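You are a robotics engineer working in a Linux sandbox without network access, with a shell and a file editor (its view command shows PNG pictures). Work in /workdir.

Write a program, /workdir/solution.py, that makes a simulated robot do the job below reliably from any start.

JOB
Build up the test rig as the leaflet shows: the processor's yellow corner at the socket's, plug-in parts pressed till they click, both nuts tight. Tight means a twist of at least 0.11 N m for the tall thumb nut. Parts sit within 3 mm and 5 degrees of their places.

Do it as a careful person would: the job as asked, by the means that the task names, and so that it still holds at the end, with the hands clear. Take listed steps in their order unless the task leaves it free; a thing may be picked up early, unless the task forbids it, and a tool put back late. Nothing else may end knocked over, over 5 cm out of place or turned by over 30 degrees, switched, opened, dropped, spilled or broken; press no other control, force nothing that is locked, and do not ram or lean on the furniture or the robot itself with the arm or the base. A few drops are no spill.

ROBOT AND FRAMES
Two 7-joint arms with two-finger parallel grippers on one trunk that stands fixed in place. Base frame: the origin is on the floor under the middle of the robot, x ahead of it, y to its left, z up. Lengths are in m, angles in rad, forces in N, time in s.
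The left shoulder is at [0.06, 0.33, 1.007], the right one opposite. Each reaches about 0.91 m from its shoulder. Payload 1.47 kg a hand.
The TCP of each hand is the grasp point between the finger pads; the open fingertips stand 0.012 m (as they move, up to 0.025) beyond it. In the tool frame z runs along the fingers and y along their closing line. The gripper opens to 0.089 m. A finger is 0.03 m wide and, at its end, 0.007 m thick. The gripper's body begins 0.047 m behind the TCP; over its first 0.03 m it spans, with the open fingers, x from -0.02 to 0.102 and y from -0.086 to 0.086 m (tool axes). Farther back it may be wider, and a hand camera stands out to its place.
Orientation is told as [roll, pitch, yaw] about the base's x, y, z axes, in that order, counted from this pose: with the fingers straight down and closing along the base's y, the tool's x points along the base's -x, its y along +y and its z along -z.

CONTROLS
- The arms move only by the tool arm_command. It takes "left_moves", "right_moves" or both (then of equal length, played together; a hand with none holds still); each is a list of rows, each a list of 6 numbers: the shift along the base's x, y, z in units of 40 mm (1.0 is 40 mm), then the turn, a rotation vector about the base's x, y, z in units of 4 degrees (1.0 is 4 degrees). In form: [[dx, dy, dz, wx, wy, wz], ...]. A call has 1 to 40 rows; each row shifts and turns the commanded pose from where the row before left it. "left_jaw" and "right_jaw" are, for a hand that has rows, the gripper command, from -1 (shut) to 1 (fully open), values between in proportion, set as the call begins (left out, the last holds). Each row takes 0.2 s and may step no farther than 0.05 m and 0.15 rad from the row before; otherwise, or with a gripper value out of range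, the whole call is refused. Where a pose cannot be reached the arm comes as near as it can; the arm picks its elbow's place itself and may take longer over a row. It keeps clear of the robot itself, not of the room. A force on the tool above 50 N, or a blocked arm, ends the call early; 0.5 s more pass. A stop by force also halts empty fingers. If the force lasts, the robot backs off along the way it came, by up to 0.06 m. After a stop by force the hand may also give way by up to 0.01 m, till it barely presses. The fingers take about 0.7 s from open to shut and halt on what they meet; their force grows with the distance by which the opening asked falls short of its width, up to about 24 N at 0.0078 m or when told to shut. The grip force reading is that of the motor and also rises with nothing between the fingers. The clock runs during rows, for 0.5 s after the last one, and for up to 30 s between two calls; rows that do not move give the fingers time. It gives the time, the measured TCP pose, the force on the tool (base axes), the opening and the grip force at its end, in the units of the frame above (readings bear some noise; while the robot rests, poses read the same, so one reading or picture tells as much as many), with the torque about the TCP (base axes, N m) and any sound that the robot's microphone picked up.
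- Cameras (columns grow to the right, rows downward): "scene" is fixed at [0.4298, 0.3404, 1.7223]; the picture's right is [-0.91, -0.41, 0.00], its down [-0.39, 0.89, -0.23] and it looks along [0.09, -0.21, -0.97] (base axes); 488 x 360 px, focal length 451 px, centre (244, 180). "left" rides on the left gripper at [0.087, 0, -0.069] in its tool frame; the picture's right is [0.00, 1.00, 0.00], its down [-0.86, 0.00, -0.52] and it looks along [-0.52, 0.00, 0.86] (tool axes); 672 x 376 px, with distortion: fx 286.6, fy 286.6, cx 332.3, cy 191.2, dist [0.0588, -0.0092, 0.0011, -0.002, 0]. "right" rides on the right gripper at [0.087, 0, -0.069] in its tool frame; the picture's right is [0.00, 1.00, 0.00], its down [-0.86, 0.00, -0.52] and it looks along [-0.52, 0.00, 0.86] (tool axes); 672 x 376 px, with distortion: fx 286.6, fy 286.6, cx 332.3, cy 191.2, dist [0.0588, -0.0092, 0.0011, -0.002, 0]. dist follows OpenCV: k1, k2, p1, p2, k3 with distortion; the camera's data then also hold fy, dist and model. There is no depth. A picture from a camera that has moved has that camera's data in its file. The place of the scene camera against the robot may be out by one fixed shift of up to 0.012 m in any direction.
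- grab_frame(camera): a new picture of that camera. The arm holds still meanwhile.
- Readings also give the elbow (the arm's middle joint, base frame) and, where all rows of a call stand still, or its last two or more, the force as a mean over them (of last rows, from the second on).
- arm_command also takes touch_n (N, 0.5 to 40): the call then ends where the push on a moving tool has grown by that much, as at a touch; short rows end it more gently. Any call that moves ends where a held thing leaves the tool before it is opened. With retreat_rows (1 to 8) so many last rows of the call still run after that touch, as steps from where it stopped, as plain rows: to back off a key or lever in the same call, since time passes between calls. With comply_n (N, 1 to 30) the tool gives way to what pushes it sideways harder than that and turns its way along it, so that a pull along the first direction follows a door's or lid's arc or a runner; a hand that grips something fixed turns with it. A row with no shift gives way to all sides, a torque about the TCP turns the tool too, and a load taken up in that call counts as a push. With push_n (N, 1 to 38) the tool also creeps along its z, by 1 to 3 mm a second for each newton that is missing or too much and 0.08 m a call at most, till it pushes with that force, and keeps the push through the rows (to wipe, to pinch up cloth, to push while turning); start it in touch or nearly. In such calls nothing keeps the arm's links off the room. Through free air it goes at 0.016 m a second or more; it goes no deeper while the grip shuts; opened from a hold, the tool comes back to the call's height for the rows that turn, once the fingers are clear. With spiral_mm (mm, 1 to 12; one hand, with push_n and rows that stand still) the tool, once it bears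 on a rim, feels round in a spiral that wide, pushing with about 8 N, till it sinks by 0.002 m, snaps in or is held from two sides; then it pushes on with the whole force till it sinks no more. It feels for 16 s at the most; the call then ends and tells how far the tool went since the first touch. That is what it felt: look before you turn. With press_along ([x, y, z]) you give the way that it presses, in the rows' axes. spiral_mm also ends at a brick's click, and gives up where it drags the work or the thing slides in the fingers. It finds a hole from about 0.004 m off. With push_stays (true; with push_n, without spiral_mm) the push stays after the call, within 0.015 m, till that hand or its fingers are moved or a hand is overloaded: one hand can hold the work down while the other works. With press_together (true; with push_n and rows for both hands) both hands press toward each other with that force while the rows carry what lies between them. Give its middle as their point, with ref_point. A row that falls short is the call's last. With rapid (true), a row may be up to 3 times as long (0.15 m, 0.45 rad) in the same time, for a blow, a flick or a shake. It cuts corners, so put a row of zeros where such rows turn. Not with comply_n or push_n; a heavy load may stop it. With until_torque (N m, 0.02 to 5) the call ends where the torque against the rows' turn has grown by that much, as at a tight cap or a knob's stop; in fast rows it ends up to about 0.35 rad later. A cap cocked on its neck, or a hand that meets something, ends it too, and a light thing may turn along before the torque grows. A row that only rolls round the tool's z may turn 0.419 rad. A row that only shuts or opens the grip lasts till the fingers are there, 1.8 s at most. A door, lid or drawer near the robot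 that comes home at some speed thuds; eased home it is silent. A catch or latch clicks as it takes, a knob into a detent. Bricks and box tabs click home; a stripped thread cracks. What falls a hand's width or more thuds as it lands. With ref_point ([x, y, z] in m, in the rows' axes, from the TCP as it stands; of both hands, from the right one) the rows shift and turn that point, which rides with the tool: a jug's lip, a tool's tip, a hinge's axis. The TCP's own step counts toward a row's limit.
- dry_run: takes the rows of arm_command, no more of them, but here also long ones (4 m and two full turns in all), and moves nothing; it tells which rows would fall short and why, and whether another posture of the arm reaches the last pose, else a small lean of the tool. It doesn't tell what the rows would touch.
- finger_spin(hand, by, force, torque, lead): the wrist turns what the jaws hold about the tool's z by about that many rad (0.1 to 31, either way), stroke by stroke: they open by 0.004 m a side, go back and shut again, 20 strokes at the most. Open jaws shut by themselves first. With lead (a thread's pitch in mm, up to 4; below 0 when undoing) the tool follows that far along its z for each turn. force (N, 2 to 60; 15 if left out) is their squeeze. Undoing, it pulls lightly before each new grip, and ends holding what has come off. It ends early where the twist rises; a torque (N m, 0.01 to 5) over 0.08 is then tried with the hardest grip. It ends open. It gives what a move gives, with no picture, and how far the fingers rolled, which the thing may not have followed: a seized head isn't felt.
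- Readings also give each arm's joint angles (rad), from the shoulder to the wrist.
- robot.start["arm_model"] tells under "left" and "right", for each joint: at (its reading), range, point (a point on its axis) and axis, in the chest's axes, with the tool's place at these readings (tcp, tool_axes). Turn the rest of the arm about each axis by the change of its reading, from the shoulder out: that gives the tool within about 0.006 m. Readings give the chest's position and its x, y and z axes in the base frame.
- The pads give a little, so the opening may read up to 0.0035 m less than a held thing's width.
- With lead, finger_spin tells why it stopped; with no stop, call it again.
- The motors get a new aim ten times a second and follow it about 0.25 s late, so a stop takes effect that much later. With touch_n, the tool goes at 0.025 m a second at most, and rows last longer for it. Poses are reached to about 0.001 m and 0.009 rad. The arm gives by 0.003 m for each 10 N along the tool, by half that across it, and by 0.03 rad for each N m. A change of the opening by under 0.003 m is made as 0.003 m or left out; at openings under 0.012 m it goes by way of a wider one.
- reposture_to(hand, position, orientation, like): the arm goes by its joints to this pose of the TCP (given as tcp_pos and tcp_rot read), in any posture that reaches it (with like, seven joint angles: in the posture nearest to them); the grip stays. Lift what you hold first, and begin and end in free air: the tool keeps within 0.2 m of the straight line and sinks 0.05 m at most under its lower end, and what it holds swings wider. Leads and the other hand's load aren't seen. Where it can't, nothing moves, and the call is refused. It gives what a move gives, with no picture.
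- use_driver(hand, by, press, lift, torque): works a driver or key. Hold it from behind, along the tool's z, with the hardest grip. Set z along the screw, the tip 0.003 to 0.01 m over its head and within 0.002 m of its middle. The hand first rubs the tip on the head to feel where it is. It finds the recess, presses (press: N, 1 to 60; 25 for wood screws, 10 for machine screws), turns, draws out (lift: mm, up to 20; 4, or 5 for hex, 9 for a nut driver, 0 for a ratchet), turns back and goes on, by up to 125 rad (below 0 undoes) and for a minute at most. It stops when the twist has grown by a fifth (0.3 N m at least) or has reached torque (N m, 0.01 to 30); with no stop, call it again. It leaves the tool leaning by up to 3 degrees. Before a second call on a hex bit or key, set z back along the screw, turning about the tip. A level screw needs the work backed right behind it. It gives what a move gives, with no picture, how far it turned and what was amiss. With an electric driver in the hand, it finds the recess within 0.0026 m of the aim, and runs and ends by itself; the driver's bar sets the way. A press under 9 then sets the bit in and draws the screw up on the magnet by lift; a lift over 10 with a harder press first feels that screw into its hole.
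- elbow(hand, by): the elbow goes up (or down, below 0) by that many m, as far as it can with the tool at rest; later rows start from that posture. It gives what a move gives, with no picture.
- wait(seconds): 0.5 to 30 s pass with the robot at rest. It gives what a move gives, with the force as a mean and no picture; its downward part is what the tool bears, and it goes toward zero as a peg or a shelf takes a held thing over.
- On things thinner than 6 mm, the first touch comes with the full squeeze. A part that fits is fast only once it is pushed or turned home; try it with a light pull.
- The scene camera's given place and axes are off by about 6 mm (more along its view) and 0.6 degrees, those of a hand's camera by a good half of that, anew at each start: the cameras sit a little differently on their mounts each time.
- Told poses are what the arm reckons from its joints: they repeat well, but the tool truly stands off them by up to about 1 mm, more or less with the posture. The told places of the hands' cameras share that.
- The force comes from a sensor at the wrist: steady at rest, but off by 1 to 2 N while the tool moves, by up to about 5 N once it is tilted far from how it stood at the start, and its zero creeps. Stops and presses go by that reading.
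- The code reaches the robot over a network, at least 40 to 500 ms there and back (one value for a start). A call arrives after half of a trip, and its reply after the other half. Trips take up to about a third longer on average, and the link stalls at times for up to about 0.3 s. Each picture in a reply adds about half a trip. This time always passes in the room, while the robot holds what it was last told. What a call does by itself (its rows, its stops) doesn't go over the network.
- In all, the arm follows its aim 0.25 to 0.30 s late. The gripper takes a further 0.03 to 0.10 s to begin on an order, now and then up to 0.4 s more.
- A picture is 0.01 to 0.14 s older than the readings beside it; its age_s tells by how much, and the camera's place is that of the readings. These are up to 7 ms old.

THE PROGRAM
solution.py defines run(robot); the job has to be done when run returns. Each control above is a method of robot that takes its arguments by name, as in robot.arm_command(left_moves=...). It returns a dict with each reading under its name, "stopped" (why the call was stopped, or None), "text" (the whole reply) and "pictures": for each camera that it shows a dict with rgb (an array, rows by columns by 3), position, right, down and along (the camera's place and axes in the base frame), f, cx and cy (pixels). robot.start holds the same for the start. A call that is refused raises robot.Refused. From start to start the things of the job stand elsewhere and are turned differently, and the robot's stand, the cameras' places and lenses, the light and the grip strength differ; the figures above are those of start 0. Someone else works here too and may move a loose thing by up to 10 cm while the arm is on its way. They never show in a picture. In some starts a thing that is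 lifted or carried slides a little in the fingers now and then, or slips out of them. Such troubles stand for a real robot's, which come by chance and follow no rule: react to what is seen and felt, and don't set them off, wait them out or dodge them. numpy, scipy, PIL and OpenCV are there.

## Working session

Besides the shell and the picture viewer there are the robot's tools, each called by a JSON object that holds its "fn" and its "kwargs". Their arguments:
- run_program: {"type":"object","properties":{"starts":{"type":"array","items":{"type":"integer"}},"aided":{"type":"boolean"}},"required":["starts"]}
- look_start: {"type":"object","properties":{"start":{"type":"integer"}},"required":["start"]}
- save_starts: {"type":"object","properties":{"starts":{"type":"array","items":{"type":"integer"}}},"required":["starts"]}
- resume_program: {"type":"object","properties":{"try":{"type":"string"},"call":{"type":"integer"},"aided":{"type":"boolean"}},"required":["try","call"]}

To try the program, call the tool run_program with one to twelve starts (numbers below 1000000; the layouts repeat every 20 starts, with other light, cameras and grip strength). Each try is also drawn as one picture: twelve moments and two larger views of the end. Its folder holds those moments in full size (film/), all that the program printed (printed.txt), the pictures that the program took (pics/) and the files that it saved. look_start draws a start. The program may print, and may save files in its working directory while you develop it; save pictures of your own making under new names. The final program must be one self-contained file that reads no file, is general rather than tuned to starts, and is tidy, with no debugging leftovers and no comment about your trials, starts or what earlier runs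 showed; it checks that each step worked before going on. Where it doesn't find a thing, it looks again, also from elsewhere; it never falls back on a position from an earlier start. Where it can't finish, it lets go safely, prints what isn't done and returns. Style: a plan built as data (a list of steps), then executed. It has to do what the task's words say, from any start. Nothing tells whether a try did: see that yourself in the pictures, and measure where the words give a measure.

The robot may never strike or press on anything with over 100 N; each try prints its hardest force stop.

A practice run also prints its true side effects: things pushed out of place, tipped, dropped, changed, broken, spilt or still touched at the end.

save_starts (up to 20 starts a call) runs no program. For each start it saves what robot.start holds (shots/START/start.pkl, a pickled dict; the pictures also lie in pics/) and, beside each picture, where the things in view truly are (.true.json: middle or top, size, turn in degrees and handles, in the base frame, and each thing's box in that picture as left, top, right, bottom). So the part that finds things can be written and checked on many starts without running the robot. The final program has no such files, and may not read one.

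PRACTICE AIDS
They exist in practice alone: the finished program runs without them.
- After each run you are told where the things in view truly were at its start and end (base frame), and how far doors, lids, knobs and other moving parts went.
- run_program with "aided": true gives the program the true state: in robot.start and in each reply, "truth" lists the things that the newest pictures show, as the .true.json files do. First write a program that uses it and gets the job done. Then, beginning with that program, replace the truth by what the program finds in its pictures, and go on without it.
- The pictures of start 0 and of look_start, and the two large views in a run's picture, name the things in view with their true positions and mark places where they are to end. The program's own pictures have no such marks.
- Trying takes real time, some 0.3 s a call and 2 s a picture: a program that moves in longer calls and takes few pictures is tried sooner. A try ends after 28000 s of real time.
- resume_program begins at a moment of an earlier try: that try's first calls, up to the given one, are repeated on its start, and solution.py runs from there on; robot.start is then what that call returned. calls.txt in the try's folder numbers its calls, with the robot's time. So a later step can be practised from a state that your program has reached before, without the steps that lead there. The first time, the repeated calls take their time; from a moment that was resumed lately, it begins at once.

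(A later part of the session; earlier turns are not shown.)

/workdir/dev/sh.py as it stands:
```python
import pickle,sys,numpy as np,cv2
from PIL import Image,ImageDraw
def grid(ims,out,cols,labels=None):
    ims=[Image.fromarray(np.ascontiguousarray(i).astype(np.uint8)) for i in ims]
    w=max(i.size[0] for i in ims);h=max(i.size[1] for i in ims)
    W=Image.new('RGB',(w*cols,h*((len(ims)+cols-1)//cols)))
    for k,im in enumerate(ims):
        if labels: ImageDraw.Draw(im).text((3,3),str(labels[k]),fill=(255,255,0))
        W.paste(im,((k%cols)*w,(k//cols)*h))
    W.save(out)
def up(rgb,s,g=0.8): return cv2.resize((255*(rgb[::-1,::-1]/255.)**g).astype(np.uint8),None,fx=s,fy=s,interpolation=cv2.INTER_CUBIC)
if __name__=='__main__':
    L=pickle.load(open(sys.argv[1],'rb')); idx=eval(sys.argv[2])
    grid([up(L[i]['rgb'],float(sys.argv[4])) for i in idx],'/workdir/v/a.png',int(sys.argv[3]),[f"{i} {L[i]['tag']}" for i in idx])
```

```bash
cd /workdir; cat src/b_arm.py src/h_pinch.py
```

```text
# ---------------------------------------------------------------- arms

CAMERA_MOUNT = frame((87, 0, -69), np.array([[0, 1, 0], [-0.8563, 0, -0.5165], [-0.5165, 0, 0.8563]]).T)
FULL_OPENING = 88.9
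STILL = [0.0] * 6


class Kinematics:
    """Elbow-up postures of one arm, from the joint model that the robot gives."""

    def __init__(self, model, chest):
        self.zero = np.array(model["at"])
        self.limits = np.array(model["range"])
        self.points = apply(chest, np.array(model["point"]) * 1000)
        self.axes = np.array(model["axis"]) @ chest[:3, :3].T
        self.axes /= np.linalg.norm(self.axes, axis=1, keepdims=True)
        self.tool = chest @ frame(np.array(model["tcp"]) * 1000,
                                  Rotation.from_matrix(np.array(model["tool_axes"]).T).as_matrix())
        self.shoulder = self.points[0]
        self.other_shoulder = self.shoulder[:2] * (1, -1) + (20, 70 * np.sign(self.shoulder[1]))  # its inner end
        self.mirror = np.sign(self.axes[0, 2])

    def forward(self, angles):
        """The tool's pose and the joints' points and axes."""
        chain, points, axes = np.eye(4), [], []
        for point, axis, change in zip(self.points, self.axes, angles - self.zero):
            points.append(apply(chain, point))
            axes.append(chain[:3, :3] @ axis)
            turn = rotation(axis * change)
            chain = chain @ frame(point - turn @ point, turn)
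        return chain @ self.tool, np.array(points), np.array(axes)

    def posture(self, goal):
        """Joint angles for a tool pose, or None if it is out of comfortable reach."""
        wrist = apply(goal, (0, 0, -247)) - self.shoulder
        hand, camera = apply(goal, [(0, 0, -90), (105, 0, -90)])[:, :2] - self.other_shoulder
        if length(wrist) > 730 or wrist[0] < 130 or length(hand) < 165 or length(camera) < 100:
            return None
        angles, free = self.first_guess(goal, np.arctan2(wrist[1], wrist[0])), [0, 1, 3, 4, 5, 6]
        for _ in range(30):
            pose, points, axes = self.forward(angles)
            shift, turn = gap(pose, goal)
            error = np.r_[shift / 300, turn]
            if length(error) < 1e-3:
                angles[6] = wrap(angles[6])
                return angles if self.margin(angles) > 0 else None
            jacobian = np.c_[np.cross(axes, pose[:3, 3] - points) / 300, axes][free].T
            step = jacobian.T @ np.linalg.solve(jacobian @ jacobian.T + 1e-3 * np.eye(6), error)
            angles[free] += step / max(1, np.abs(step).max() / 0.5)
        return None

    def first_guess(self, goal, bearing):
        """A half-stretched arm whose three wrist joints, one by one, turn the tool toward the goal."""
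        angles = np.array([self.mirror * bearing, 0.2, 0, 1.7, 0, 1.3, 0])
        for joint, column in ((4, 2), (5, 2), (6, 0)):
            pose, _, axes = self.forward(angles)
            now, wanted = np.cross(axes[joint], pose[:3, column]), np.cross(axes[joint], goal[:3, column])
            angles[joint] += np.arctan2(np.cross(now, wanted) @ axes[joint], now @ wanted)
        return angles

    def margin(self, angles):
        """How far, in rad, a posture is from a joint's end and from a straight elbow."""
        room = np.minimum(angles - self.limits[:, 0], self.limits[:, 1] - angles)
        return min(np.delete(room, 3).min() - 0.15, room[3] - 0.06, angles[3] - 0.62)


def rows_between(pose, goal, step):
    shift, turn = gap(pose, goal)
    count = int(np.ceil(max(length(shift) / step, length(turn) / 0.12, 1)))
    return [list(np.r_[shift / 40, turn / (4 * DEG)] / count)] * count


class Arm:
    def __init__(self, link, side):
        start = link.robot.start
        chest = frame(np.array(start["chest position"]) * 1000, np.array(start["chest axes"]).T)
        self.link, self.side, self.other = link, side, None
        self.kinematics = Kinematics(start["arm_model"][side], chest)
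        self.outward = 1 if side == "left" else -1
        self.parking = tool_pose((330, 480 * self.outward, 1000), -90 * self.outward)
        self.mount, self.balance, self.aim = CAMERA_MOUNT, np.ones(3), self.pose

    def reading(self, name):
        return np.array(self.link.reply[f"{self.side}_{name}"], float)

    @property
    def pose(self):
        turn = Rotation.from_euler("xyz", self.reading("tcp_rot")).as_matrix()
        return frame(self.reading("tcp_pos") * 1000, turn) @ FINGERS_DOWN

    @property
    def opening(self):
        return float(self.reading("width")) * 1000

    def reaches(self, pose):
        return self.kinematics.posture(pose) is not None

    def is_near(self, pose):
        """Whether a pose is reached without much change of the present posture."""
        return self.reaches(pose) and np.abs(self.kinematics.posture(pose) - self.reading("joint angles")).max() < 1.3

    def look(self):
        picture = self.link.robot.grab_frame(camera=self.side)["pictures"][self.side]
        return View(picture, self.pose, self.opening, self.mount, self.balance)

    def even_out(self, view, places, percentile):
        """Sets the camera's gains so that the table, at places that are mostly bare, looks neutral."""
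        pixels = view.project(places[None])
        gains = TABLE_GREY / np.percentile(view.sample(pixels)[view.shows(pixels)], percentile, axis=0)
        self.balance = self.balance * gains
        view.image *= np.float32(gains)

    def rows_to(self, goal, step):
        """Rows from the motors' aim, which is reckoned from earlier rows and drawn toward the readings."""
        shift, turn = gap(self.aim, self.pose)
        pull = 0.3 if length(shift) < 2.5 and length(turn) < DEG else 1
        return rows_between(frame(self.aim[:3, 3] + pull * shift, rotation(pull * turn) @ self.aim[:3, :3]), goal, step)

    def command(self, rows, **options):
        """Plays rows; returns why they were stopped, or None."""
        return self.link.call("arm_command", **{f"{self.side}_moves": rows}, **options)["stopped"]

    def is_at(self, goal):
        return is_close(self.pose, goal, 4, 2)

    def move(self, goal, step=25.0):
        """A straight move through free air."""
        for _ in range(2):
            stopped = self.command(self.rows_to(goal, step) + [STILL])
            self.aim = self.pose if stopped else goal
            if stopped:
                raise Trouble(stopped)
            if self.is_at(goal):
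                return
        raise Shortfall(f"the {self.side} arm fell short")

    def settle(self, goal, tip):
        """Repeats a short move till a point that rides with the tool is over its goal."""
        for _ in range(4):
            if length((apply(goal, tip) - apply(self.pose, tip)) * (1, 1, 0.3)) < 0.45:
                return
            self.move(goal, 10)

    def feel(self, goal, force=3.0, step=5.0, back=UP):
        """A slow move that ends at a touch; returns how far it stayed short of the goal, along `back`."""
        stopped = self.command(self.rows_to(goal, step), touch_n=force)
        short = gap(goal, self.pose)[0] @ back
        self.aim = shifted(goal, back * short if stopped else 0)
        return short

    def approach(self, goal, back=UP):
        """A move down among the things on the table."""
        if self.feel(goal, 5, 12, back) > 3:
            raise Trouble("the hand met something")

    def push(self, force, rows=(STILL,) * 8, **options):
        """Presses down, aiming a little at the shoulder because the arm gives outward."""
        inward = (self.kinematics.shoulder - self.pose[:3, 3]) * (1, 1, 0)
        self.command(list(rows), push_n=force, press_along=list(unit(0.3 * unit(inward) - UP)), **options)
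        self.aim = self.pose

    def wiggle(self):
        """Works the tool to and fro along its pads under a light push."""
        along = self.pose[:3, 0] * 0.5 / 40
        self.push(5, [[*along * way, 0, 0, 0.08 * turn] for way, turn in zip(
            np.repeat([1, -1, 1], [5, 10, 5]), np.tile(np.repeat([1, -1, 1], [1, 2, 1]), 5) * 3)])

    def spin(self, by, torque, lead):
        """Turns a nut between the fingers; returns why that was stopped, or an empty text."""
        stopped = self.link.call("finger_spin", hand=self.side, by=by, force=15, torque=torque, lead=lead)["stopped"]
        self.aim = self.pose
        return stopped or ""

    def swing_to(self, goal):
        """A move by the joints into the elbow-up posture, or by rows along that way."""
        angles = self.kinematics.posture(goal)
        if angles is None:
            raise Trouble(f"a pose is out of the {self.side} arm's reach")
        told = Rotation.from_matrix((goal @ FINGERS_DOWN @ turned(0.002, 0.002))[:3, :3]).as_euler("xyz")  # off gimbal lock
        try:
            stopped = self.link.call("reposture_to", hand=self.side, position=list(goal[:3, 3] / 1000),
                                     orientation=list(told), like=list(angles))["stopped"]
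        except Refusal:
            way = [self.kinematics.forward(between)[0] for between in np.linspace(self.reading("joint angles"), angles, 4)]
            for pose in way[1:-1]:
                self.move(raised(pose, max(0, goal[2, 3] - pose[2, 3])))
            stopped = None
        self.aim = self.pose
        if stopped:
            raise Trouble(stopped)
        if not self.is_at(goal):
            self.move(goal)

    def sag(self, goal):
        """How far a swing to the goal would sink under its lower end."""
        start, end = self.reading("joint angles"), self.kinematics.posture(goal)
        if end is None:
            return 0.0
        heights = [self.kinematics.forward(angles)[0][2, 3] for angles in np.linspace(start, end, 7)]
        return min(heights[0], heights[-1]) - min(heights)

    def grip(self, opening):
        self.command([STILL], **{f"{self.side}_jaw": float(np.clip(2 * opening / FULL_OPENING - 1, -1, 1))})


class Link:
    """The robot and its newest readings."""

    def __init__(self, robot):
        self.robot, self.reply, self.clicks = robot, robot.start, 0

    def call(self, control, **arguments):
        try:
            self.reply = getattr(self.robot, control)(**arguments)
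        except self.robot.Refused as refusal:
            raise Refusal(f"{control} was refused: {refusal}") from None
        self.clicks += any(line.startswith("heard") and "snap" in line for line in self.reply["text"].splitlines())
        if "left the tool" in (self.reply["stopped"] or ""):
            raise Trouble("it slipped out of the fingers")
        return self.reply


# ---------------------------------------------------------------- parts that lie the wrong way

FINGER_END = FINGER.points[FINGER.points[:, 2] > -22][::2]
MEETING_HEIGHT = 1020
STANDOFF = 90  # from which a hand comes in to take a part over


def pinch_axes(pose, button_on_top):
    """The tool's axes for all ways to come from above at a part, closing along or across one of its own axes."""
    lines = []
    for line in (*np.cross(pose[:3, :3].T, UP), *pose[:3, :3].T):
        if length(line) > 0.4 and abs(line[2]) < 0.6 and not (button_on_top and abs(line @ pose[:3, 2]) > 0.3):
            if all(abs(line @ other) < 0.998 * length(line) for other in lines):
                lines.append(unit(line))
    for line in lines:
        down = unit(line * line[2] - UP)
        for lean in range(-48, 49, 12):
            yield frame(axes=np.c_[np.cross(line, down), line, down]) @ turned(y=lean)


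def outline(points, levels):
    """For points sorted by depth: their least and greatest y above each level."""
    last = np.maximum(np.searchsorted(points[:, 2], levels) - 1, 0)
    return np.c_[np.minimum.accumulate(points[:, 1])[last], np.maximum.accumulate(points[:, 1])[last]]


def pinches_at(axes, points, middle, ground):
    """The pinches of fingers that go down at x = 0, from the part's points, sorted by depth, and its middle's x."""
    on_pad, near_pad = points[np.abs(points[:, 0]) < 12.5], points[np.abs(points[:, 0]) < 17.5]
    if len(on_pad) < 6:
        return
    levels = np.arange(on_pad[0, 2] + 1.5, min(on_pad[-1, 2] + 6, near_pad[0, 2] + 30), 0.25)
    ends = outline(on_pad, levels - 1.4)
    sure = np.abs(ends - outline(near_pad, levels + 0.6)).max(1) < 0.3
    for run in np.split(np.flatnonzero(sure), np.flatnonzero(np.diff(np.flatnonzero(sure)) > 1) + 1):
        if not len(run) or not np.ptp(ends[run[0]]) > 1.3:
            continue
        low, high = ends[run[0]]
        for spare in (5, 2.5):
            tips = np.vstack([FINGER_END * (1, way, 1) + (0, end + way * step, 0)
                              for way, end in ((-1, low), (1, high)) for step in (0, spare)])
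            room = np.minimum.accumulate(headroom(ground, apply(axes, tips) + levels[run, None, None] * axes[:3, 2]).min(1))
            if room[0] < 0 or high - low + 2 * spare > FULL_OPENING:
                continue
            bites = levels[run] - levels[run[0]] + 0.4
            costs = np.where(room < 0, np.inf, 4 / np.minimum(bites, 9) + 0.4 * (room < 1.5) + 0.5 * (bites > bites[-1] - 0.7))
            depth = levels[run[costs.argmin()]]
            held = on_pad[on_pad[:, 2] < depth - 1]
            one, other = (held[np.abs(held[:, 1] - end) < 0.5][:, ::2] for end in (low, high))
            shared = np.minimum(one.max(0), other.max(0)) - np.maximum(one.min(0), other.min(0))
            skew = length(np.minimum(shared, 0)) / (high - low)
            if shared[0] > 1.5 and skew < 0.45:
                lever = length((one.mean(0) + other.mean(0)) / 2 - (middle, 0))
                yield (costs.min() + 3 / spare + 4 * skew + (3 + lever / 3) / (length(np.maximum(shared, 0)) + 1),
                       axes @ at(0, (low + high) / 2, depth - finger_reach(high - low)), high - low, spare,
                       room[costs.argmin()] < 1.5)


def pinches(part, step, obstacles):
    """All the ways to pinch a part wherever it offers two sides, the cheapest first."""
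    ground, routes = cv2.dilate(relief(obstacles), np.ones((3, 3))), []
    for axes in pinch_axes(part.pose, step.button_on_top):
        axes = shifted(axes, part.middle)
        points = apply(inverse(axes) @ part.pose, part.shape.points)
        points = points[points[:, 2].argsort()]
        for side in np.arange(points[:, 0].min() - 10, points[:, 0].max() + 10, 0.6 + np.ptp(points[:, 0]) / 35):
            for cost, tool, width, spare, grounded in pinches_at(axes @ at(side), points - (side, 0, 0), -side, ground):
                routes += [Route(cost + slant(tool) / 2, inverse(part.pose) @ tool @ flip, width, width + 2 * spare, grounded)
                           for flip in (at(), at(yaw=180)) if workable(tool @ flip, 1)]
    for route in routes:
        route.cost += 2.5 * sum(abs(route.grip[:3, 1] @ miss[:3, 1]) > 0.9 and length(gap(route.grip, miss)[0]) < 15
                                for miss in part.misses)
    return sorted(routes, key=cost_of)


def taken_by(arm, route, part, obstacles):
    """A pinch given to an arm, or None if that arm cannot make it."""
    effort = lifting(arm, part, part.pose, route.grip)
    tool = part.pose @ route.grip @ at(z=-3)
    if effort < np.inf and min(clearance(tool, opening, obstacles) for opening in (route.width, route.opening)) > 0.8:
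        return replace(route, cost=route.cost + effort, arm=arm)
    return None


def by_pinches(part, routes, arms, obstacles, targets):
    """The cheapest of the pinches that leads to one of the targets, or None."""
    best = None
    for route in routes[:400]:
        if route.cost + 1.5 > cost_of(best):
            break
        poses = targets(None, route.grip)[1]
        for arm in arms if poses else ():
            taken = taken_by(arm, route, part, obstacles)
            best = taken and placed(taken, part, poses, obstacles, cost_of(best)) or best
    return best


def seatings(part, step, arms, rig, obstacles):
    """The routes to the seat for a part that could be taken from any side, with deep and with shallow grips."""
    routes, targets = [], to_seat(step, rig)
    for hold in step.holds:
        for floor in np.arange(hold.floor, max(hold.floor + 1, hold.top - 4.5), max(2, (hold.top - hold.floor - 5) / 4)):
            for tip in [hold.pointing(flip, lean) for flip in (0, 180) for lean in (0, -20, 20)]:
                poses = targets(hold, tip)[1]
                grip, area = best_grip(hold, tip, [(UP, floor)]) if poses else (None, 0)
                routes += [placed(Route(150 / area, grip, hold.width, hold.width + 10, arm=arm), part, poses, obstacles)
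                           for arm in arms if area > 15]
    return [route for route in routes if route]


class Hands:
    """Hands on one part, as boxes that hold them shut and open, to tell how near they come to another."""

    BOX_EDGES = np.unique([np.roll((along, a, b), k) for along in np.linspace(0, 1, 5)
                           for a in (0, 1) for b in (0, 1) for k in range(3)], axis=0)

    def __init__(self, routes):
        self.grips = np.float32([route.grip for route in routes])
        self.boxes = np.float32([self.half(route.width / 2, route.opening / 2, finger_reach(route.width)) for route in routes])
        low, high = self.boxes[:, :, :1], self.boxes[:, :, 1:]
        points = (low + self.BOX_EDGES * (high - low)).reshape(len(routes), -1, 3)
        points = np.hstack([points, points * (1, -1, 1)])
        self.points = np.float32(points @ self.grips[:, :3, :3].transpose(0, 2, 1) + self.grips[:, None, :3, 3])

    @staticmethod
    def half(inner, outer, tip):
        return [[(-15.8, inner, tip - 42), (15.8, outer + 7, tip)], [(-7.3, inner, tip - 45), (7.3, outer + 14, tip - 8)],
                [(-17, 0, -47), (17, outer + 35, tip - 39)], [(-22, 0, -77), (104, 88, -45)],
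                [(-50, 0, -170), (112, 72, -75)]]

    def distances(self, points):
        local = ((points - self.grips[:, None, :3, 3]) @ self.grips[:, :3, :3]).transpose(2, 0, 1)[:, :, None]
        local[1] = np.abs(local[1])
        low, high = self.boxes.transpose(2, 3, 0, 1)[..., None]
        return np.maximum(low - local, local - high).max(0).min((1, 2))

    def gaps(self, other):
        return np.minimum(self.distances(other.points), other.distances(self.points))


def meeting(part, giving, taking, easel):
    """The cheapest pose in the air at which both arms reach a part, as (cost, pose)."""
    toward_giver = np.array([0, giving.arm.outward, 0])
    along, across = taking.grip[:3, 2], unit(np.cross(taking.grip[:3, 2], giving.grip[:3, 2] + 0.01 * taking.grip[:3, 0]))
    best = (np.inf, None)
    for tilt in (20, 45, 70, 90):
        down = np.sin(tilt * DEG) * toward_giver - np.cos(tilt * DEG) * UP
        ahead = np.cross(UP, toward_giver)
        attitude = np.c_[down, ahead, np.cross(down, ahead)] @ np.c_[along, across, np.cross(along, across)].T
        for x, roll, yaw in ((430, 0, 0), (430, 35, 0), (430, -35, 0), (370, 0, 25), (370, 0, -25)):
            pose = at(x, 0, MEETING_HEIGHT, yaw) @ turned(y=roll) @ frame(axes=attitude) @ at(*-part.shape.middle)
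            cost = (tilt / 60) ** 2 + abs(roll + yaw) / 100
            for route in (giving, taking):
                tool = pose @ route.grip
                if cost < best[0]:
                    clear = clearance(tool, route.opening, [easel], 30) >= 30 and np.allclose(carried(tool), tool)
                    cost += strain(route.arm, tool, [tool @ at(z=-STANDOFF)]) + (route is giving) * slant(tool) / 40 if clear else np.inf
            best = min(best, (cost, pose), key=lambda entry: entry[0])
    return best


def by_handover(part, routes, onward, obstacles, easel):
    """The cheapest of the pinches from which the other arm can take the part over for one of the onward routes."""
    best, takers, tried = None, onward and Hands(onward), 0
    for route in routes if onward else ():
        if route.cost + min(map(cost_of, onward)) + 2 > cost_of(best) or tried > (8 if best else 60):
            break
        gaps = takers.gaps(Hands([route]))
        costs = np.where(gaps > 1.5, [taking.cost for taking in onward] + 4 / np.clip(gaps, 1, 8), np.inf)
        for giver in {taking.arm.other for taking, cost in zip(onward, costs) if route.cost + cost + 1 < cost_of(best)}:
            giving = taken_by(giver, route, part, obstacles)
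            for k in [k for k in costs.argsort() if giving and onward[k].arm is not giver and costs[k] < np.inf][:2]:
                effort, pose = meeting(part, giving, onward[k], easel)
                tried += 1
                if giving.cost + costs[k] + effort < cost_of(best):
                    best = replace(giving, cost=giving.cost + costs[k] + effort, target=pose, release=route.opening, onward=onward[k])
    return best


def shove(part, arms, obstacles, way_length=35):
    """A route on which shut fingers push a part along what it lies on, into more room, or None."""
    ground, points, routes = relief(obstacles), apply(part.pose, part.shape.points), []
    crowding = cv2.GaussianBlur(np.minimum(ground - TABLE_Z, 40), (0, 0), 20)
    solid = cv2.erode(ground, np.ones((5, 5)))
    tips = np.vstack([FINGER_END, FINGER_END * (1, -1, 1)]) + (0, 0, finger_reach(0))
    for angle in range(0, 360, 15):
        along = at(*part.middle[:2], 0, angle)
        way, local = along[:3, 0], apply(inverse(along), points)
        blocked = [np.mean(headroom(solid, points + far * way) < -1) for far in np.linspace(0, way_length, 8)]
        end = along[:3, 3] + way_length * way
        for turn in range(0, 360, 90):
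            behind = local[np.abs(local[:, 1]) < 19, 0].min() - 19
            tool = along @ tool_pose((behind, 0, finger_reach(0)), turn)
            sweep = np.linspace(0, way_length + (4 if turn % 180 == 0 else 12), 8)[:, None] * way
            floor = 0.7 - headroom(ground, apply(tool, tips) + sweep[:, None]).min()
            bite = local[(np.abs(local[:, 1]) < 6) & (local[:, 0] < 0), 2].max(initial=0) - floor
            if bite > 0.8:
                cost = (50 * (max(blocked) - blocked[0]) - headroom(crowding, end) / 3 + 3 / bite
                        + length(end[:2] - (480, 0)) / 30)
                routes.append((cost, raised(tool, floor), sweep))
    for cost, tool, sweep in sorted(routes, key=lambda entry: entry[0]):
        for arm in arms:
            poses = [shifted(tool, shift) for shift in sweep[[0, 3, -1]]]
            if strain(arm, overhead(arm, tool), poses) < 1.2 and min(clearance(raised(pose, 2), 0, obstacles) for pose in poses) > 1:
                return Route(cost, inverse(part.pose) @ tool, 0, 0, True, arm, shifted(part.pose, sweep[-1]))
    return None


def drag(part, seat, arms):
    """A route on which shut fingers bear on the top of a part that has all but reached its seat, or None."""
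    if not is_close(part.pose, seat, 5, 9):
        return None
    top = apply(part.pose, (0, 0, part.shape.high[2] + finger_reach(0)))
    tools = [tool_pose(top, heading(seat) + yaw) for yaw in range(0, 360, 90)]
    routes = [Route(strain(arm, overhead(arm, tool), [tool]), inverse(part.pose) @ tool, 0, 0, True, arm, seat)
              for arm in arms for tool in tools]
    return min([route for route in routes if route.cost < np.inf], key=cost_of, default=None)
```

```bash
cd /workdir; ls runs | sed 's/_start.*//' | uniq -c | tr '\n' ' '; echo; ls runs/039_start75 | grep -v '\.pkl$' | head -20; cat runs/039_start75/printed.txt | head; cat dev/t1.py; cat dev/ld.py
```

```text
      1 002       1 003       1 004       1 005       6 006       4 007       4 008       4 009      12 010       4 011       4 012       4 013       4 014       4 015       1 016      12 017       1 018       1 019       1 020       1 021      12 022       1 023       4 024       4 025       8 026       4 027      12 028       1 029       1 030       4 031       1 032       1 033       1 034       3 035      10 036       1 037       3 038      10 039 
calls.txt
film
film.png
pics
printed.txt
solution.py
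long heat sink: it slipped out of the fingers
Stopped at the long heat sink: it cannot be found. Not done: long heat sink, square heat sink, processor, cooler, first thumb nut, second thumb nut, fan, first memory module, second memory module, clock module, code display, start module, beeper, graphics card, network card, flash drive.
exec(open('/workdir/dev/ld.py').read())
ims=[]
for f in sorted(glob.glob('/workdir/runs/017*/state0.pkl')+glob.glob('/workdir/runs/022*/state0.pkl'))[:20]:
    b=state(f.split('/')[-2],0)
    for v in b.overviews: v.image=v.image.astype(np.float32)
    seen,cov=mosaic(b.overviews,0); room=b.room()
    im=np.clip(128+seen*(250,300,300),0,255).astype(np.uint8).copy(); im[room>32]//=2
    for c,s in free_spots(room): cv2.circle(im,tuple(np.int32((s-AREA[0])/CELL)[::-1].tolist()),4,(255,255,255),-1)
    c=np.int32((b.rig.middle[:2]-(210,295)-AREA[0])/CELL)
    cv2.line(im,(0,int(c[0])),(510,int(c[0])),(255,0,0)); cv2.line(im,(int(c[1]),0),(int(c[1]),400),(255,0,0))
    ims.append(cv2.resize(im[::-1,::-1],None,fx=.6,fy=.6,interpolation=cv2.INTER_AREA))
cv2.imwrite('/workdir/v/o.png',np.vstack([np.hstack(ims[i:i+5]) for i in range(0,20,5)]))
import glob,pickle,sys
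for f in sorted(glob.glob('/workdir/src/[a-z]_*.py')): exec(compile(open(f).read(),f,'exec'))
from sh import grid,up
np.set_printoptions(suppress=True,precision=2,linewidth=170)
def data5():
    L=pickle.load(open('/workdir/runs/005_start11/log.pkl','rb'));V=[]
    M={h:pickle.load(open(f'/workdir/dev/mount_{h}.pkl','rb')) for h in('left','right')};k={'left':0,'right':0}
    for p in L:
        h=p['hand'];d=M[h][0]
        if p['tag']=='rig': d=M[h][1][k[h]];k[h]+=1
        v=View(p,p['tool'],p['opening'],CAMERA_MOUNT@twist(np.r_[d[:3],d[3:]/1000]),np.array([1.06,1.02,1.005] if h=='left' else [1.04,1.037,1.05]));v.tag=p['tag'];v.tool=p['tool'];v.opening=p['opening'];v.hand=h;v.fingers=fingers(p["tool"],p["opening"]);V.append(v)
    return V
def ortho(V,T,xs,ys,z,s,gridmm=10):
    X,Y=np.meshgrid(np.arange(xs[1],xs[0],-s),np.arange(ys[1],ys[0],-s),indexing='ij')
    P=apply(T,np.stack([X,Y,np.full_like(X,z)],-1));st=[]
    for v in V:
        px=v.project(P);im=cv2.remap(v.image,px.astype(np.float32),None,cv2.INTER_CUBIC);im[~v.inside(px)]=np.nan
        im[(px[...,1]>235)&(np.abs(np.abs(px[...,0]-332)-130)<50)]=np.nan;st.append(im)
    import warnings;warnings.simplefilter('ignore')
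    im=np.nan_to_num(np.nanmedian(st,0));im=np.ascontiguousarray((255*np.clip(im/255,0,1)**0.65).astype(np.uint8))
    for x in range(int(np.ceil(xs[0]/gridmm))*gridmm,int(xs[1])+1,gridmm):
        r=int(round((xs[1]-x)/s));cv2.putText(im,str(x),(0,r-2),0,0.4,(255,255,0),1)
        for y in range(int(np.ceil(ys[0]/gridmm))*gridmm,int(ys[1])+1,gridmm):
            c=int(round((ys[1]-y)/s));cv2.circle(im,(c,r),1,(255,0,255),-1);cv2.putText(im,str(y),(c-10,10),0,0.4,(255,255,0),1)
    return im
def crops(V,c,r,n=6,size=330,g=0.65):
    out=[]
    for k,v in enumerate(V):
        p=v.project(np.array(c,float));d=length(v.pose[:3,3]-c);q=r/d*v.focal*1.15
        if not v.inside(p,q*0.4) or (p[1]>245 and abs(abs(p[0]-332)-140)<55): continue
        M=np.array([[-size/2/q,0,size/2+p[0]*size/2/q],[0,-size/2/q,size/2+p[1]*size/2/q]])
        im=cv2.warpAffine((255*(v.image/255)**g).astype(np.uint8),M,(size,size),flags=cv2.INTER_CUBIC)
        cv2.putText(im,str(k),(3,14),0,0.5,(255,255,0),1);out.append((d,im))
    out.sort(key=lambda t:t[0]);out=[o[1] for o in out[:n]]
    return out+[np.zeros((size,size,3))]*(n-len(out))
def world5():
    TP=at(379.5,183.3,740,2.31);TT=at(275,-206.8,740)
    L=[('rig',RIG,at(380.5,-30.3,740,-3.22)),('holder',HOLDER,TP),('tray',TRAY,TT),('long',LONG_SINK,at(409.46,-288.7,746,5.5)@turned(y=90)),('square',SQUARE_SINK,at(538.14,-195.5,740,-4.6)),
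    ('cpu',PROCESSOR,TT@at(0,0,18)),('cooler',COOLER,at(359.6,-214.1,740,1.33)),('nut',NUT,at(254.7,-257.6,748)),('nut2',NUT,at(293,-293.7,748)),('fan',FAN,at(475.4,-222.2,740,11.45)),
    ('m1',MEMORY,TP@at(-20,0,8)),('m2',MEMORY,TP@at(22,0,8)),('beeper',BEEPER,TP@at(-120,43,8)),('start',STARTER,TP@at(-120,-37,8)),('display',DISPLAY,TP@at(-70.2,43,8)@turned(y=-1.5)),('clock',CLOCK,TP@at(-70.2,-37,8)@turned(y=-1)),
    ('gfx',GRAPHICS,TP@at(120,6,8)@turned(y=-1.8)),('net',NETWORK,TP@at(68.2,38,8)@turned(y=-2)),('flash',FLASH,TP@at(68.2,-47,8)@turned(y=-1.7))]
    return [Thing(*l) for l in L]
def fits(run): return pickle.load(open(f'/workdir/runs/{run}/fits.pkl','rb'))
def fview(run,v):
    (p,a),pose=v;p=dict(p,rgb=cv2.imread(f"/workdir/runs/{run}/p{p['n']}.png")[...,::-1]);w=View(p,*a);w.pose=pose;w.n=p['n'];return w
def fthings(L): return [Thing(n,globals()[s],p) for n,s,p in L]
def crop(v,c,r,size=400,things=(),others=(),g=0.7,col=(0,255,255)):
    p=v.project(np.array(c,float));d=length(v.pose[:3,3]-c);q=r/d*v.focal;k=size/2/q
    M=np.array([[k,0,size/2-p[0]*k],[0,k,size/2-p[1]*k]])
    im=cv2.warpAffine((255*np.clip(v.image/255,0,1)**g).astype(np.uint8),M,(size,size),flags=cv2.INTER_CUBIC)
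    for t in things:
        e=Edges(v,t,[o for o in (*things,*others) if o is not t],2)
        if len(e.points):
            for x in e.pixels@M[:,:2].T+M[:,2]: cv2.circle(im,tuple(int(round(a)) for a in x),1,col,-1)
    cv2.putText(im,str(getattr(v,'n','')),(3,14),0,0.5,(255,255,0),1);return im
def show(ims,cols,name='/workdir/v/o.png'):
    ims=list(ims)+[np.zeros_like(ims[0])]*(-len(ims)%cols)
    cv2.imwrite(name,np.vstack([np.hstack(ims[i:i+cols]) for i in range(0,len(ims),cols)])[...,::-1])
def fshow(run,ks,r=40,size=330,both=True):
    F=fits(run);out=[]
    for k in ks:
        f=F[k];v=fview(run,f['views'][0]);T=moved(fthings(f['things']),f['motion'])
        if both: out.append(crop(v,T[0].middle,r,size))
        out.append(crop(v,T[0].middle,r,size,T,fthings(f['others'])))
    return out
class _U(pickle.Unpickler):
    def persistent_load(s,k): return globals().get(k)
def state(run,k):
    b=_U(open(f'/workdir/runs/{run}/state{k}.pkl','rb')).load()[0]
    for v in b.overviews: v.image=v.image.astype(np.float32)
    b.arms[0].other,b.arms[1].other=b.arms[::-1];b.stores={t.name:t for t in b.things[1:3]}
    for a in b.arms: a.kinematics.other_shoulder=a.kinematics.shoulder[:2]*(1,-1)+(20,70*a.outward)
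    return b
def spotmap(b):
    seen,cov=mosaic(b.overviews,0);sh=sharpened(seen)
    im=np.clip(128+seen*200,0,255).astype(np.uint8);im2=np.clip(128+sh*600,0,255).astype(np.uint8)
    for c,p in free_spots(b.room()): cv2.circle(im,tuple(int(a) for a in ((p-AREA[0])/CELL)[::-1]),16,(255,0,0),1)
    return np.ascontiguousarray(im[::-1,::-1]),np.ascontiguousarray(im2[::-1,::-1])
def cases(run): return pickle.load(open(f'/workdir/runs/{run}/cases.pkl','rb'))
def truth_of(c):
    st=PLAN[c['step']];name=dict(processor='test processor',cooler='processor cooler').get(st.name,st.name.replace('first ','').replace('second ',''))
    m=[t for t in c.get('truth',[]) if name in t['name']]
    if len(m)>1:
        k=[t for t in fthings(c['things']) if t.shape is st.shape]
        if k: m=[max(m,key=lambda t:length(np.array(t['centre'])*1000-k[0].middle))]
    p=apply(c['last'],st.shape.middle)
    return min(m,key=lambda t:length(np.array(t['centre'])[:2]*1000-p[:2])) if m else None
def allcases(pat='011'):
    import os
    for d in sorted(glob.glob(f'/workdir/runs/{pat}*/cases.pkl')):
        run=d.split('/')[-2]
        for c in cases(run):
            if 'views' in c: yield run,c
```

```bash
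cd /workdir; for d in runs/03[0-9]_* runs/02[5-9]_*; do if grep -q "^Stopped" $d/printed.txt 2>/dev/null; then echo "$d: $(grep -v '^ ' $d/printed.txt | grep -E 'slipped|^Stopped' | cut -c1-90 | tr '\n' '|' | cut -c1-330)"; fi; done
```

```text
runs/031_start37: Stopped at the fan: until. Not done: fan, first memory module, second memory module, clock|
runs/031_start41: Stopped at the fan: until. Not done: fan, first memory module, second memory module, clock|
runs/031_start44: Stopped at the fan: until. Not done: fan, first memory module, second memory module, clock|
runs/031_start54: Stopped at the fan: until. Not done: fan, first memory module, second memory module, clock|
runs/035_start12: Stopped at the fan: until. Not done: fan, first memory module, second memory module, clock|
runs/035_start30: Stopped at the fan: until. Not done: fan, first memory module, second memory module, clock|
runs/035_start41: Stopped at the fan: until. Not done: fan, first memory module, second memory module, clock|
runs/036_start64: square heat sink: it slipped out of the fingers|second thumb nut: it slipped out of the fingers|second thumb nut: it slipped out of the fingers|second thumb nut: it slipped out of the fingers|second thumb nut: it slipped out of the fingers|second thumb nut: it slipped out of the fingers|second thumb nut: it slipped out of the fi
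runs/036_start66: first thumb nut: it slipped out of the fingers|Stopped at the second thumb nut: it cannot be found. Not done: second thumb nut, fan, firs|
runs/039_start75: long heat sink: it slipped out of the fingers|Stopped at the long heat sink: it cannot be found. Not done: long heat sink, square heat s|
```

```bash
cd /workdir; cat dev/ed.py; grep -n "table_corner\|corner" src/*.py | cut -c1-170; grep -n "^AREA\|^CELL\|^TABLE_Z\|^PEGS\|^TRAY\|^NUT\|^COOLER\|^FAN\|^LONG_SINK\|^SQUARE_SINK" -A2 src/*.py | cut -c1-200 | head -70; awk 'length>130{print FILENAME": "FNR": "length}' src/*.py
```

```text
def sub(f,*pairs):
    f='/workdir/'+f;s=open(f).read()
    for a,b in zip(pairs[::2],pairs[1::2]):
        assert s.count(a)==1,(f,s.count(a),a);s=s.replace(a,b)
    open(f,'w').write(s)
def between(f,a,b,new):
    f='/workdir/'+f;s=open(f).read();i=s.index(a);j=s.index(b,i+1) if b else len(s)
    open(f,'w').write(s[:i]+new+s[j:])
src/c_shapes.py:14:        self.corners = np.vstack([np.c_[outline, np.full(count, end)] for end in span])[:, order]
src/c_shapes.py:16:        self.offsets = (self.normals @ self.corners.T).max(1)
src/c_shapes.py:17:        self.edges = []  # two corners and the two faces that meet there
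src/c_shapes.py:50:        self.vertices = np.vstack([prism.corners for prism in prisms])
src/c_shapes.py:53:        self.corners = np.array([(x, y, z) for x in (self.low[0], self.high[0])
src/c_shapes.py:58:                run = prism.corners[b] - prism.corners[a]
src/c_shapes.py:60:                samples += [(prism.corners[a] + run * (k + 0.5) / count, run / length(run),
src/d_models.py:50:def socket_corner(sx, sy):
src/d_models.py:61:    *[prism for signs in SIGNS for prism in socket_corner(*signs)],
src/e_vision.py:56:            near = self._covered(flat, apply(to_camera, thing.shape.corners))
src/e_vision.py:61:                tried = near[self._covered(near_flat, apply(to_camera, prism.corners))]
src/e_vision.py:75:    def _covered(flat, corners):
src/e_vision.py:76:        if corners[:, 2].min() < 1:
src/e_vision.py:77:            return np.arange(len(flat) if corners[:, 2].max() > 1 else 0)
src/e_vision.py:78:        seen = corners[:, :2] / corners[:, 2:]
src/f_search.py:30:    outlines = [(apply(thing.pose, prism.corners), prism.colour) for thing in things for prism in thing.shape.prisms]
src/f_search.py:31:    half = int(max(np.hypot(*corners[:, :2].T).max() for corners, _ in outlines) / CELL) + 5
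src/f_search.py:33:    for corners, colour in sorted(outlines, key=lambda outline: outline[0][:, 2].max()):
src/f_search.py:34:        pixels = np.round((corners[:, 1::-1] / CELL + half + 0.5) * 4 - 0.5).astype(np.int32)
src/f_search.py:49:    corners = apply(things[0].pose, things[0].shape.corners)
src/f_search.py:50:    seen = sharpened(mosaic(views, 0.6 * corners[:, 2].max())[0])
src/f_stray.py:46:    def __init__(self, view, things, corner):
src/f_stray.py:55:        floor = [block(*(corner + 15 - way), *(2 * np.abs(way) + (way == 0) * 4000), (TABLE_Z - 1, TABLE_Z), HOLE) for way in np.eye(2) * 500]
src/f_stray.py:81:def likely_places(portraits, surprises, round_about, corner):
src/f_stray.py:94:    blobs *= (cells > corner).all(-1) / (1 + (np.linalg.norm(cells - round_about, axis=2) / 150) ** 2)
src/f_stray.py:116:    for corners in sorted((apply(thing.pose, prism.corners) for thing in things for prism in thing.shape.prisms),
src/f_stray.py:117:                          key=lambda corners: corners[:, 2].max()):
src/f_stray.py:118:        cv2.fillConvexPoly(heights, cv2.convexHull(np.int32(corners[:, 1::-1] - AREA[0, ::-1])), corners[:, 2].max())
src/f_stray.py:144:    def __init__(self, shape, views, others, corner, homes):
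src/f_stray.py:145:        self.shape, self.views, self.others, self.corner, self.homes = shape, views, others, corner, homes
src/f_stray.py:148:        self.surprises = [Surprise(view, others, corner) for view in views]
src/f_stray.py:211:        lying = [at(*place, yaw) @ face for place in likely_places(self.portraits, self.surprises, last[:2, 3], self.corner)
src/h_grasp.py:45:    outline = apply(tip, FINGER.prisms[0].corners * (1, 0, 1))
src/i_bench.py:75:        self.easel = self.table_corner = None
src/i_bench.py:194:        return Locator(part.shape, views, self.besides(part), self.table_corner, homes) if len(views) > 1 else None
src/i_bench.py:241:        self.table_corner = self.rig.middle[:2] - (225, 310)
src/i_bench.py:263:            corners = (thing.vertices[:, :2] - AREA[0]) / CELL
src/i_bench.py:264:            cv2.fillConvexPoly(bare, cv2.convexHull(np.int32(corners[:, ::-1])), 0)
src/a_geom.py:17:TABLE_Z = 740.0
src/a_geom.py-18-
src/a_geom.py-19-
--
src/d_models.py:78:PEGS = ((-20.3, -50.8), (18, -86.9))
src/d_models.py:79:TRAY = Shape([box((-36.5, 37), (-103, 27.2), (0, 8), PINK), block(0, 0, 36.5, 36.5, (8, 18), PINK),
src/d_models.py-80-              *[disc(*peg, 3.5, (8, 18), PINK, sides=6) for peg in PEGS]], 2.5, side_light=0.4)
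src/d_models.py-81-
--
src/d_models.py:86:LONG_SINK = Shape([block(0, 0, 11.8, 48.2, (0, 3.6), BRASS),
src/d_models.py-87-                   *[block(0, 3.9 * k, 11.8, 1.4, (3.6, 18), BRASS) for k in range(-6, 7)]],
src/d_models.py-88-                  shades=[block(0, 0, 2, 46, (3.6, 14), (40, 28, 8))], side_light=0.45)
src/d_models.py:89:SQUARE_SINK = Shape([block(0, 0, 28, 28, (0, 2.8), (35, 75, 145)),
src/d_models.py-90-                     *[block(x, y, 1.8, 1.8, (2.8, 14.8), (70, 135, 225))
src/d_models.py-91-                       for x in np.linspace(-13.15, 13.15, 8) for y in np.linspace(-13.15, 13.15, 8)]], 2.0, side_light=0.3)
--
src/d_models.py:94:COOLER = Shape([block(0, 0, 19.3, 103.5, (0, 2.8), (215, 215, 215)), block(0, 0, 55, 55, (0, 20), (155, 155, 158)),
src/d_models.py-95-                *[disc(0, y, 6.6, (2.8, 2.9), (80, 80, 80), sides=12) for y in (-42, 42)],
src/d_models.py-96-                *rim(0, 0, 55.2, 55.2, 2.2, (20, 23.7), (65, 65, 70))])
src/d_models.py:97:NUT = Shape([disc(0, 0, 12.7, (0, 22.7), (200, 120, 42)), disc(0, 0, 17.8, (22.7, 32.7), (190, 148, 58)),
src/d_models.py-98-             disc(0, 0, 5.1, (32.7, 32.8), (25, 15, 5), sides=8)], 1.2)
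src/d_models.py:99:FAN = Shape([Prism([(25, -22.2), (25, 22.2), (22.2, 25), (-22.2, 25), (-25, 22.2), (-25, -22.2), (-22.2, -25), (22.2, -25)],
src/d_models.py-100-                   (0, 11.5), (64, 63, 64)),
src/d_models.py-101-             disc(0, 0, 20.1, (11.5, 11.6), (195, 120, 82)), disc(0, 0, 16, (11.5, 11.65), (66, 65, 68)),
--
src/f_search.py:3:CELL = 2.0
src/f_search.py:4:AREA = np.array([(160.0, -460.0), (960.0, 560.0)])
src/f_search.py:5:CELLS = np.stack(np.meshgrid(*[np.arange(*AREA[:, k], CELL) for k in (0, 1)], indexing="ij"), -1)
src/f_search.py-6-
src/f_search.py-7-
--
src/j_work.py:4:NUT_TORQUE = 0.15  # N m; the twist that ends a nut's run down its thread
src/j_work.py-5-LAST_TORQUE = 0.19  # N m; a nut settles after the first stop, so it is drawn up once more
src/j_work.py:6:NUT_PITCH = 0.7
src/j_work.py-7-SPIN_HEIGHT = 26  # of the fingertips over a nut's seat: on its knurl, and 5.5 over the cooler
src/j_work.py-8-SPIN_OPENING = 26
src/d_models.py: 117: 133
src/f_stray.py: 55: 142
src/f_stray.py: 222: 131
src/h_grasp.py: 199: 131
src/h_grasp.py: 209: 133
src/h_pinch.py: 157: 137
src/h_pinch.py: 176: 134
src/h_pinch.py: 204: 133
src/j_work.py: 75: 133
```

```bash
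cd /workdir; cat src/a_geom.py | sed -n 1,122p; cat dev/tail.py
```

```text
"""Builds up the test rig of the leaflet with two arms and their hand cameras.

Lengths are in mm and poses are 4 x 4 matrices; metres appear only in calls to the robot.
"""
from dataclasses import dataclass, field, replace

import cv2
import numpy as np
from scipy.ndimage import distance_transform_edt
from scipy.optimize import least_squares
from scipy.spatial.transform import Rotation

# ---------------------------------------------------------------- geometry

DEG = np.pi / 180
UP = np.array([0.0, 0.0, 1.0])
TABLE_Z = 740.0


class Trouble(Exception):
    """A step did not go as it should, and may be tried again."""


class Refusal(Trouble):
    """The robot refused a call and did not move."""


class Shortfall(Trouble):
    """An arm could not get as far as it was told."""


class Impasse(Exception):
    """A step cannot be done."""


def rotation(vector):
    return cv2.Rodrigues(np.asarray(vector, float))[0]


def rotation_vector(matrix):
    return Rotation.from_matrix(matrix[:3, :3]).as_rotvec()


def frame(place=(0, 0, 0), axes=np.eye(3)):
    pose = np.eye(4)
    pose[:3, :3], pose[:3, 3] = axes, place
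    return pose


def at(x=0.0, y=0.0, z=0.0, yaw=0.0):
    return frame((x, y, z), rotation(UP * yaw * DEG))


def turned(x=0.0, y=0.0, z=0.0):
    return frame(axes=rotation(np.array([x, y, z]) * DEG))


def twist(six):
    return frame(six[:3], rotation(six[3:6]))


def untwist(pose):
    return np.r_[pose[:3, 3], rotation_vector(pose)]


def inverse(pose):
    return np.linalg.inv(pose)


def apply(pose, points):
    return np.asarray(points, float) @ pose[:3, :3].T + pose[:3, 3]


def shifted(pose, by):
    return frame(pose[:3, 3] + by, pose[:3, :3])


def raised(pose, height):
    return shifted(pose, UP * height)


def gap(pose, goal):
    """Shift and turn, in base axes, that lead from one pose to another."""
    return goal[:3, 3] - pose[:3, 3], rotation_vector(goal[:3, :3] @ pose[:3, :3].T)


def length(vector):
    return float(np.linalg.norm(vector))


def unit(vector):
    return vector / length(vector)


def heading(pose):
    return np.arctan2(pose[1, 0], pose[0, 0]) / DEG


def angle_between(pose, other):
    return length(gap(pose, other)[1]) / DEG


def is_close(pose, other, shift, angle):
    return length(gap(pose, other)[0]) < shift and angle_between(pose, other) < angle


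def wrap(angle, period=2 * np.pi):
    return (angle + period / 2) % period - period / 2


FINGERS_DOWN = frame(axes=np.diag([-1.0, 1.0, -1.0]))


def tool_pose(place, yaw=0.0, lean=0.0):
    """Fingers down; a lean about the closing line lifts the camera's side."""
    return at(*place, yaw=yaw) @ FINGERS_DOWN @ turned(y=lean)


def lean_of(tool):
    return np.arctan2(tool[2, 0], -tool[2, 2]) / DEG




# ======== dev tail
import pickle as _pk, time as _tm, sys as _sys, os as _os, traceback as _tb
np.set_printoptions(suppress=True, precision=2, linewidth=200)
_T = open('trace.txt', 'w', buffering=1); _N = [0, 0]; _B = [None]; _FITS = []; _Q = [0]
def note(*a): print('   *', *[round(x, 2) if isinstance(x, float) else x for x in a], file=_T)
def _d(six): return np.r_[six[:3], six[3:] / DEG]
class _Rob:
    def __init__(s, r): s.r = r; s.start = r.start; s.Refused = r.Refused
    def __getattr__(s, n):
        if n.startswith('__') or n == 'r': raise AttributeError(n)
        def f(**k):
            try: rep = getattr(s.r, n)(**k)
            except s.r.Refused as e:
                print('REFUSED', n, e, file=_T); raise
            _N[0] += 1
            if n == 'grab_frame':
                _N[1] += 1; p = rep['pictures'][k['camera']]; p['n'] = _N[0]
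                cv2.imwrite(f'p{_N[0]}.png', p['rgb'][..., ::-1], [cv2.IMWRITE_PNG_COMPRESSION, 1])
                print(_N[0], 'pic', k['camera'], *[(t['centre'], t.get('yaw'), t.get('tilt')) for t in rep.get('truth', []) if _B[0] and _B[0] in t['name']], file=_T); return rep
            h = k.get('hand') or ('left' if 'left_moves' in k else 'right')
            o = {a: (round(b, 2) if isinstance(b, float) else b) for a, b in k.items() if not a.endswith('moves') and a not in ('hand', 'position', 'orientation', 'like', 'press_along')}
            extra = ' | '.join(l for l in rep['text'].split('\n') if not l.startswith(('time', 'left_', 'right_', 'chest', 'left joints', 'right joints', 'stops so')) and l.strip())
            print(_N[0], f"{rep['time']:.0f}s", n[:4], h[0], o or '', np.array(rep[h + '_tcp_pos']) * 1000, 'F', np.array(rep[h + '_force']), 'w', round(rep[h + '_width'] * 1000, 1), extra[:400], file=_T)
            return rep
        return f
_vi = View.__init__
def _vinit(s, picture, *a):
    _vi(s, picture, *a); s.meta = ({k: v for k, v in picture.items() if k != 'rgb'}, a)
View.__init__ = _vinit
_fit = fit
def fit(things, views, others, spread, about=None, reaches=(6, 3, 2)):
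    t = _tm.process_time(); r = _fit(things, views, others, spread, about, reaches)
    who = _sys._getframe(1).f_code.co_name
    if who != 'search' and not _Q[0]:
        sh = {id(v): k for k, v in globals().items() if isinstance(v, Shape)}
        _FITS.append(dict(who=who, things=[(x.name, sh[id(x.shape)], x.pose) for x in things], others=[(x.name, sh[id(x.shape)], x.pose) for x in others], views=[(v.meta, v.pose) for v in views], spread=spread, about=about, reaches=reaches, motion=r.motion))
        print(f'     fit#{len(_FITS) - 1} {who} {things[0].name} q{r.quality:.2f} n{r.count}', _d(r.change), f'{_tm.process_time() - t:.1f}s', file=_T)
    return r
_search = search
def search(things, *a, **k):
    r = _search(things, *a, **k); print('     search', things[0].name, round(r[0], 2), r[1] is not None and (r[1][:2, 3], round(heading(r[1]))), file=_T); return r
_mf = Builder.moves_for
def _moves(s, step, part):
    t = _tm.process_time(); M = _mf(s, step, part)
    print('     route', *[a.__name__ for a, r in M], *[(r.arm.side[0], round(r.cost, 1), 'w%.1f/%.1f' % (r.width, r.opening), 'g' * int(r.grounded), 'slant', round(np.arccos(-(part.pose @ r.grip)[2, 2].clip(-1, 1)) / DEG), round(np.arccos(-(r.target @ r.grip)[2, 2].clip(-1, 1)) / DEG), r.grip[:3, 3].round(), r.grip[:3, 2].round(1)) for r in (M[0][1], M[0][1].onward) if r], f'{_tm.process_time() - t:.1f}s', file=_T); return M
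Builder.moves_for = _moves
_lf = Locator.find
def _lfind(s, last):
    t = _tm.process_time(); _Q[0] = 1
    try: r = _lf(s, last)
    finally: _Q[0] = 0
    sh = {id(v): k for k, v in globals().items() if isinstance(v, Shape)}
    _FITS.append(dict(who='locate', things=[('part', sh[id(s.shape)], r.pose)], others=[(x.name, sh[id(x.shape)], x.pose) for x in s.others], views=[(v.meta, v.pose) for v in s.views], last=last, corner=s.corner, homes=s.homes, motion=np.eye(4)))
    print(f'     * locate#{len(_FITS) - 1} q{r.quality:.2f} s{r.score:.0f}', apply(r.pose, s.shape.middle), 'tilt', round(np.arccos(r.pose[2, 2].clip(-1, 1)) / DEG), f'{_tm.process_time() - t:.1f}s', file=_T); return r
Locator.find = _lfind
_cal = calibrate
def calibrate(arm, *a):
    _cal(arm, *a); note('mount', arm.side, _d(untwist(inverse(CAMERA_MOUNT) @ arm.mount)))
class _P(_pk.Pickler):
    def persistent_id(s, o):
        if isinstance(o, Shape): return next(k for k, v in globals().items() if v is o)
        if isinstance(o, _Rob): return 'ROBOT'
        if isinstance(o, type) and globals().get(o.__name__) is o: return o.__name__
class _U(_pk.Unpickler):
    def persistent_load(s, k): return globals()[k]
def _save(b, name):
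    for t in b.things: t.views = ()
    keep = [(v, v.image) for v in b.overviews]
    for v, im in keep: v.image = im.astype(np.float16)
    rep = b.link.reply; b.link.reply = {k: v for k, v in rep.items() if k != 'pictures'}
    with open(name, 'wb') as f: _P(f).dump((b, _N[0]))
    b.link.reply = rep
    for v, im in keep: v.image = im
_co = Builder.carry_out
def _carry(s, step):
    k = [x.name for x in PLAN].index(step.name)
    if k < _FROM: return True
    if k >= _UNTIL: raise Impasse('until')
    if k == 0: note('easel', s.easel.pose[:2, 3], heading(s.easel.pose), 'rig', s.rig.pose[:2, 3], [a.balance for a in s.arms], [k for k in s.link.reply if not k.startswith(('left', 'right'))])
    _B[0] = dict(processor='test processor', cooler='processor cooler').get(step.name, step.name.replace('first ', '').replace('second ', ''))
    print(f'==== {k} {step.name} (call {_N[0]})', file=_T); _save(s, f'state{k}.pkl'); return _co(s, step)
Builder.carry_out = _carry
_run = run; _FROM = 0; _UNTIL = int('@UNTIL@'); _STATE = '@STATE@'
def print(*a, _p=print, **k):
    _p(*a, **k)
    if 'file' not in k: _p('!!!!', *a, file=_T)
def run(robot):
    global ROBOT, _FROM
    ROBOT = _Rob(robot)
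    if _STATE:
        b, _N[0] = _U(open(_STATE, 'rb')).load(); _FROM = int(_STATE.split('state')[-1][:-4])
        for v in b.overviews: v.image = v.image.astype(np.float32)
        b.arms[0].other, b.arms[1].other = b.arms[::-1]; b.table_corner = b.rig.middle[:2] - (225, 310); b.stores = {t.name: t for t in b.things[1:3]}
        Builder.__init__ = lambda s, r: s.__dict__.update(b.__dict__); Builder.get_bearings = lambda s: None
    try: _run(ROBOT)
    except Exception: print(_tb.format_exc()[-900:])
    finally: _pk.dump(_FITS, open('fits.pkl', 'wb')); print('cpu', round(_tm.process_time()))
```

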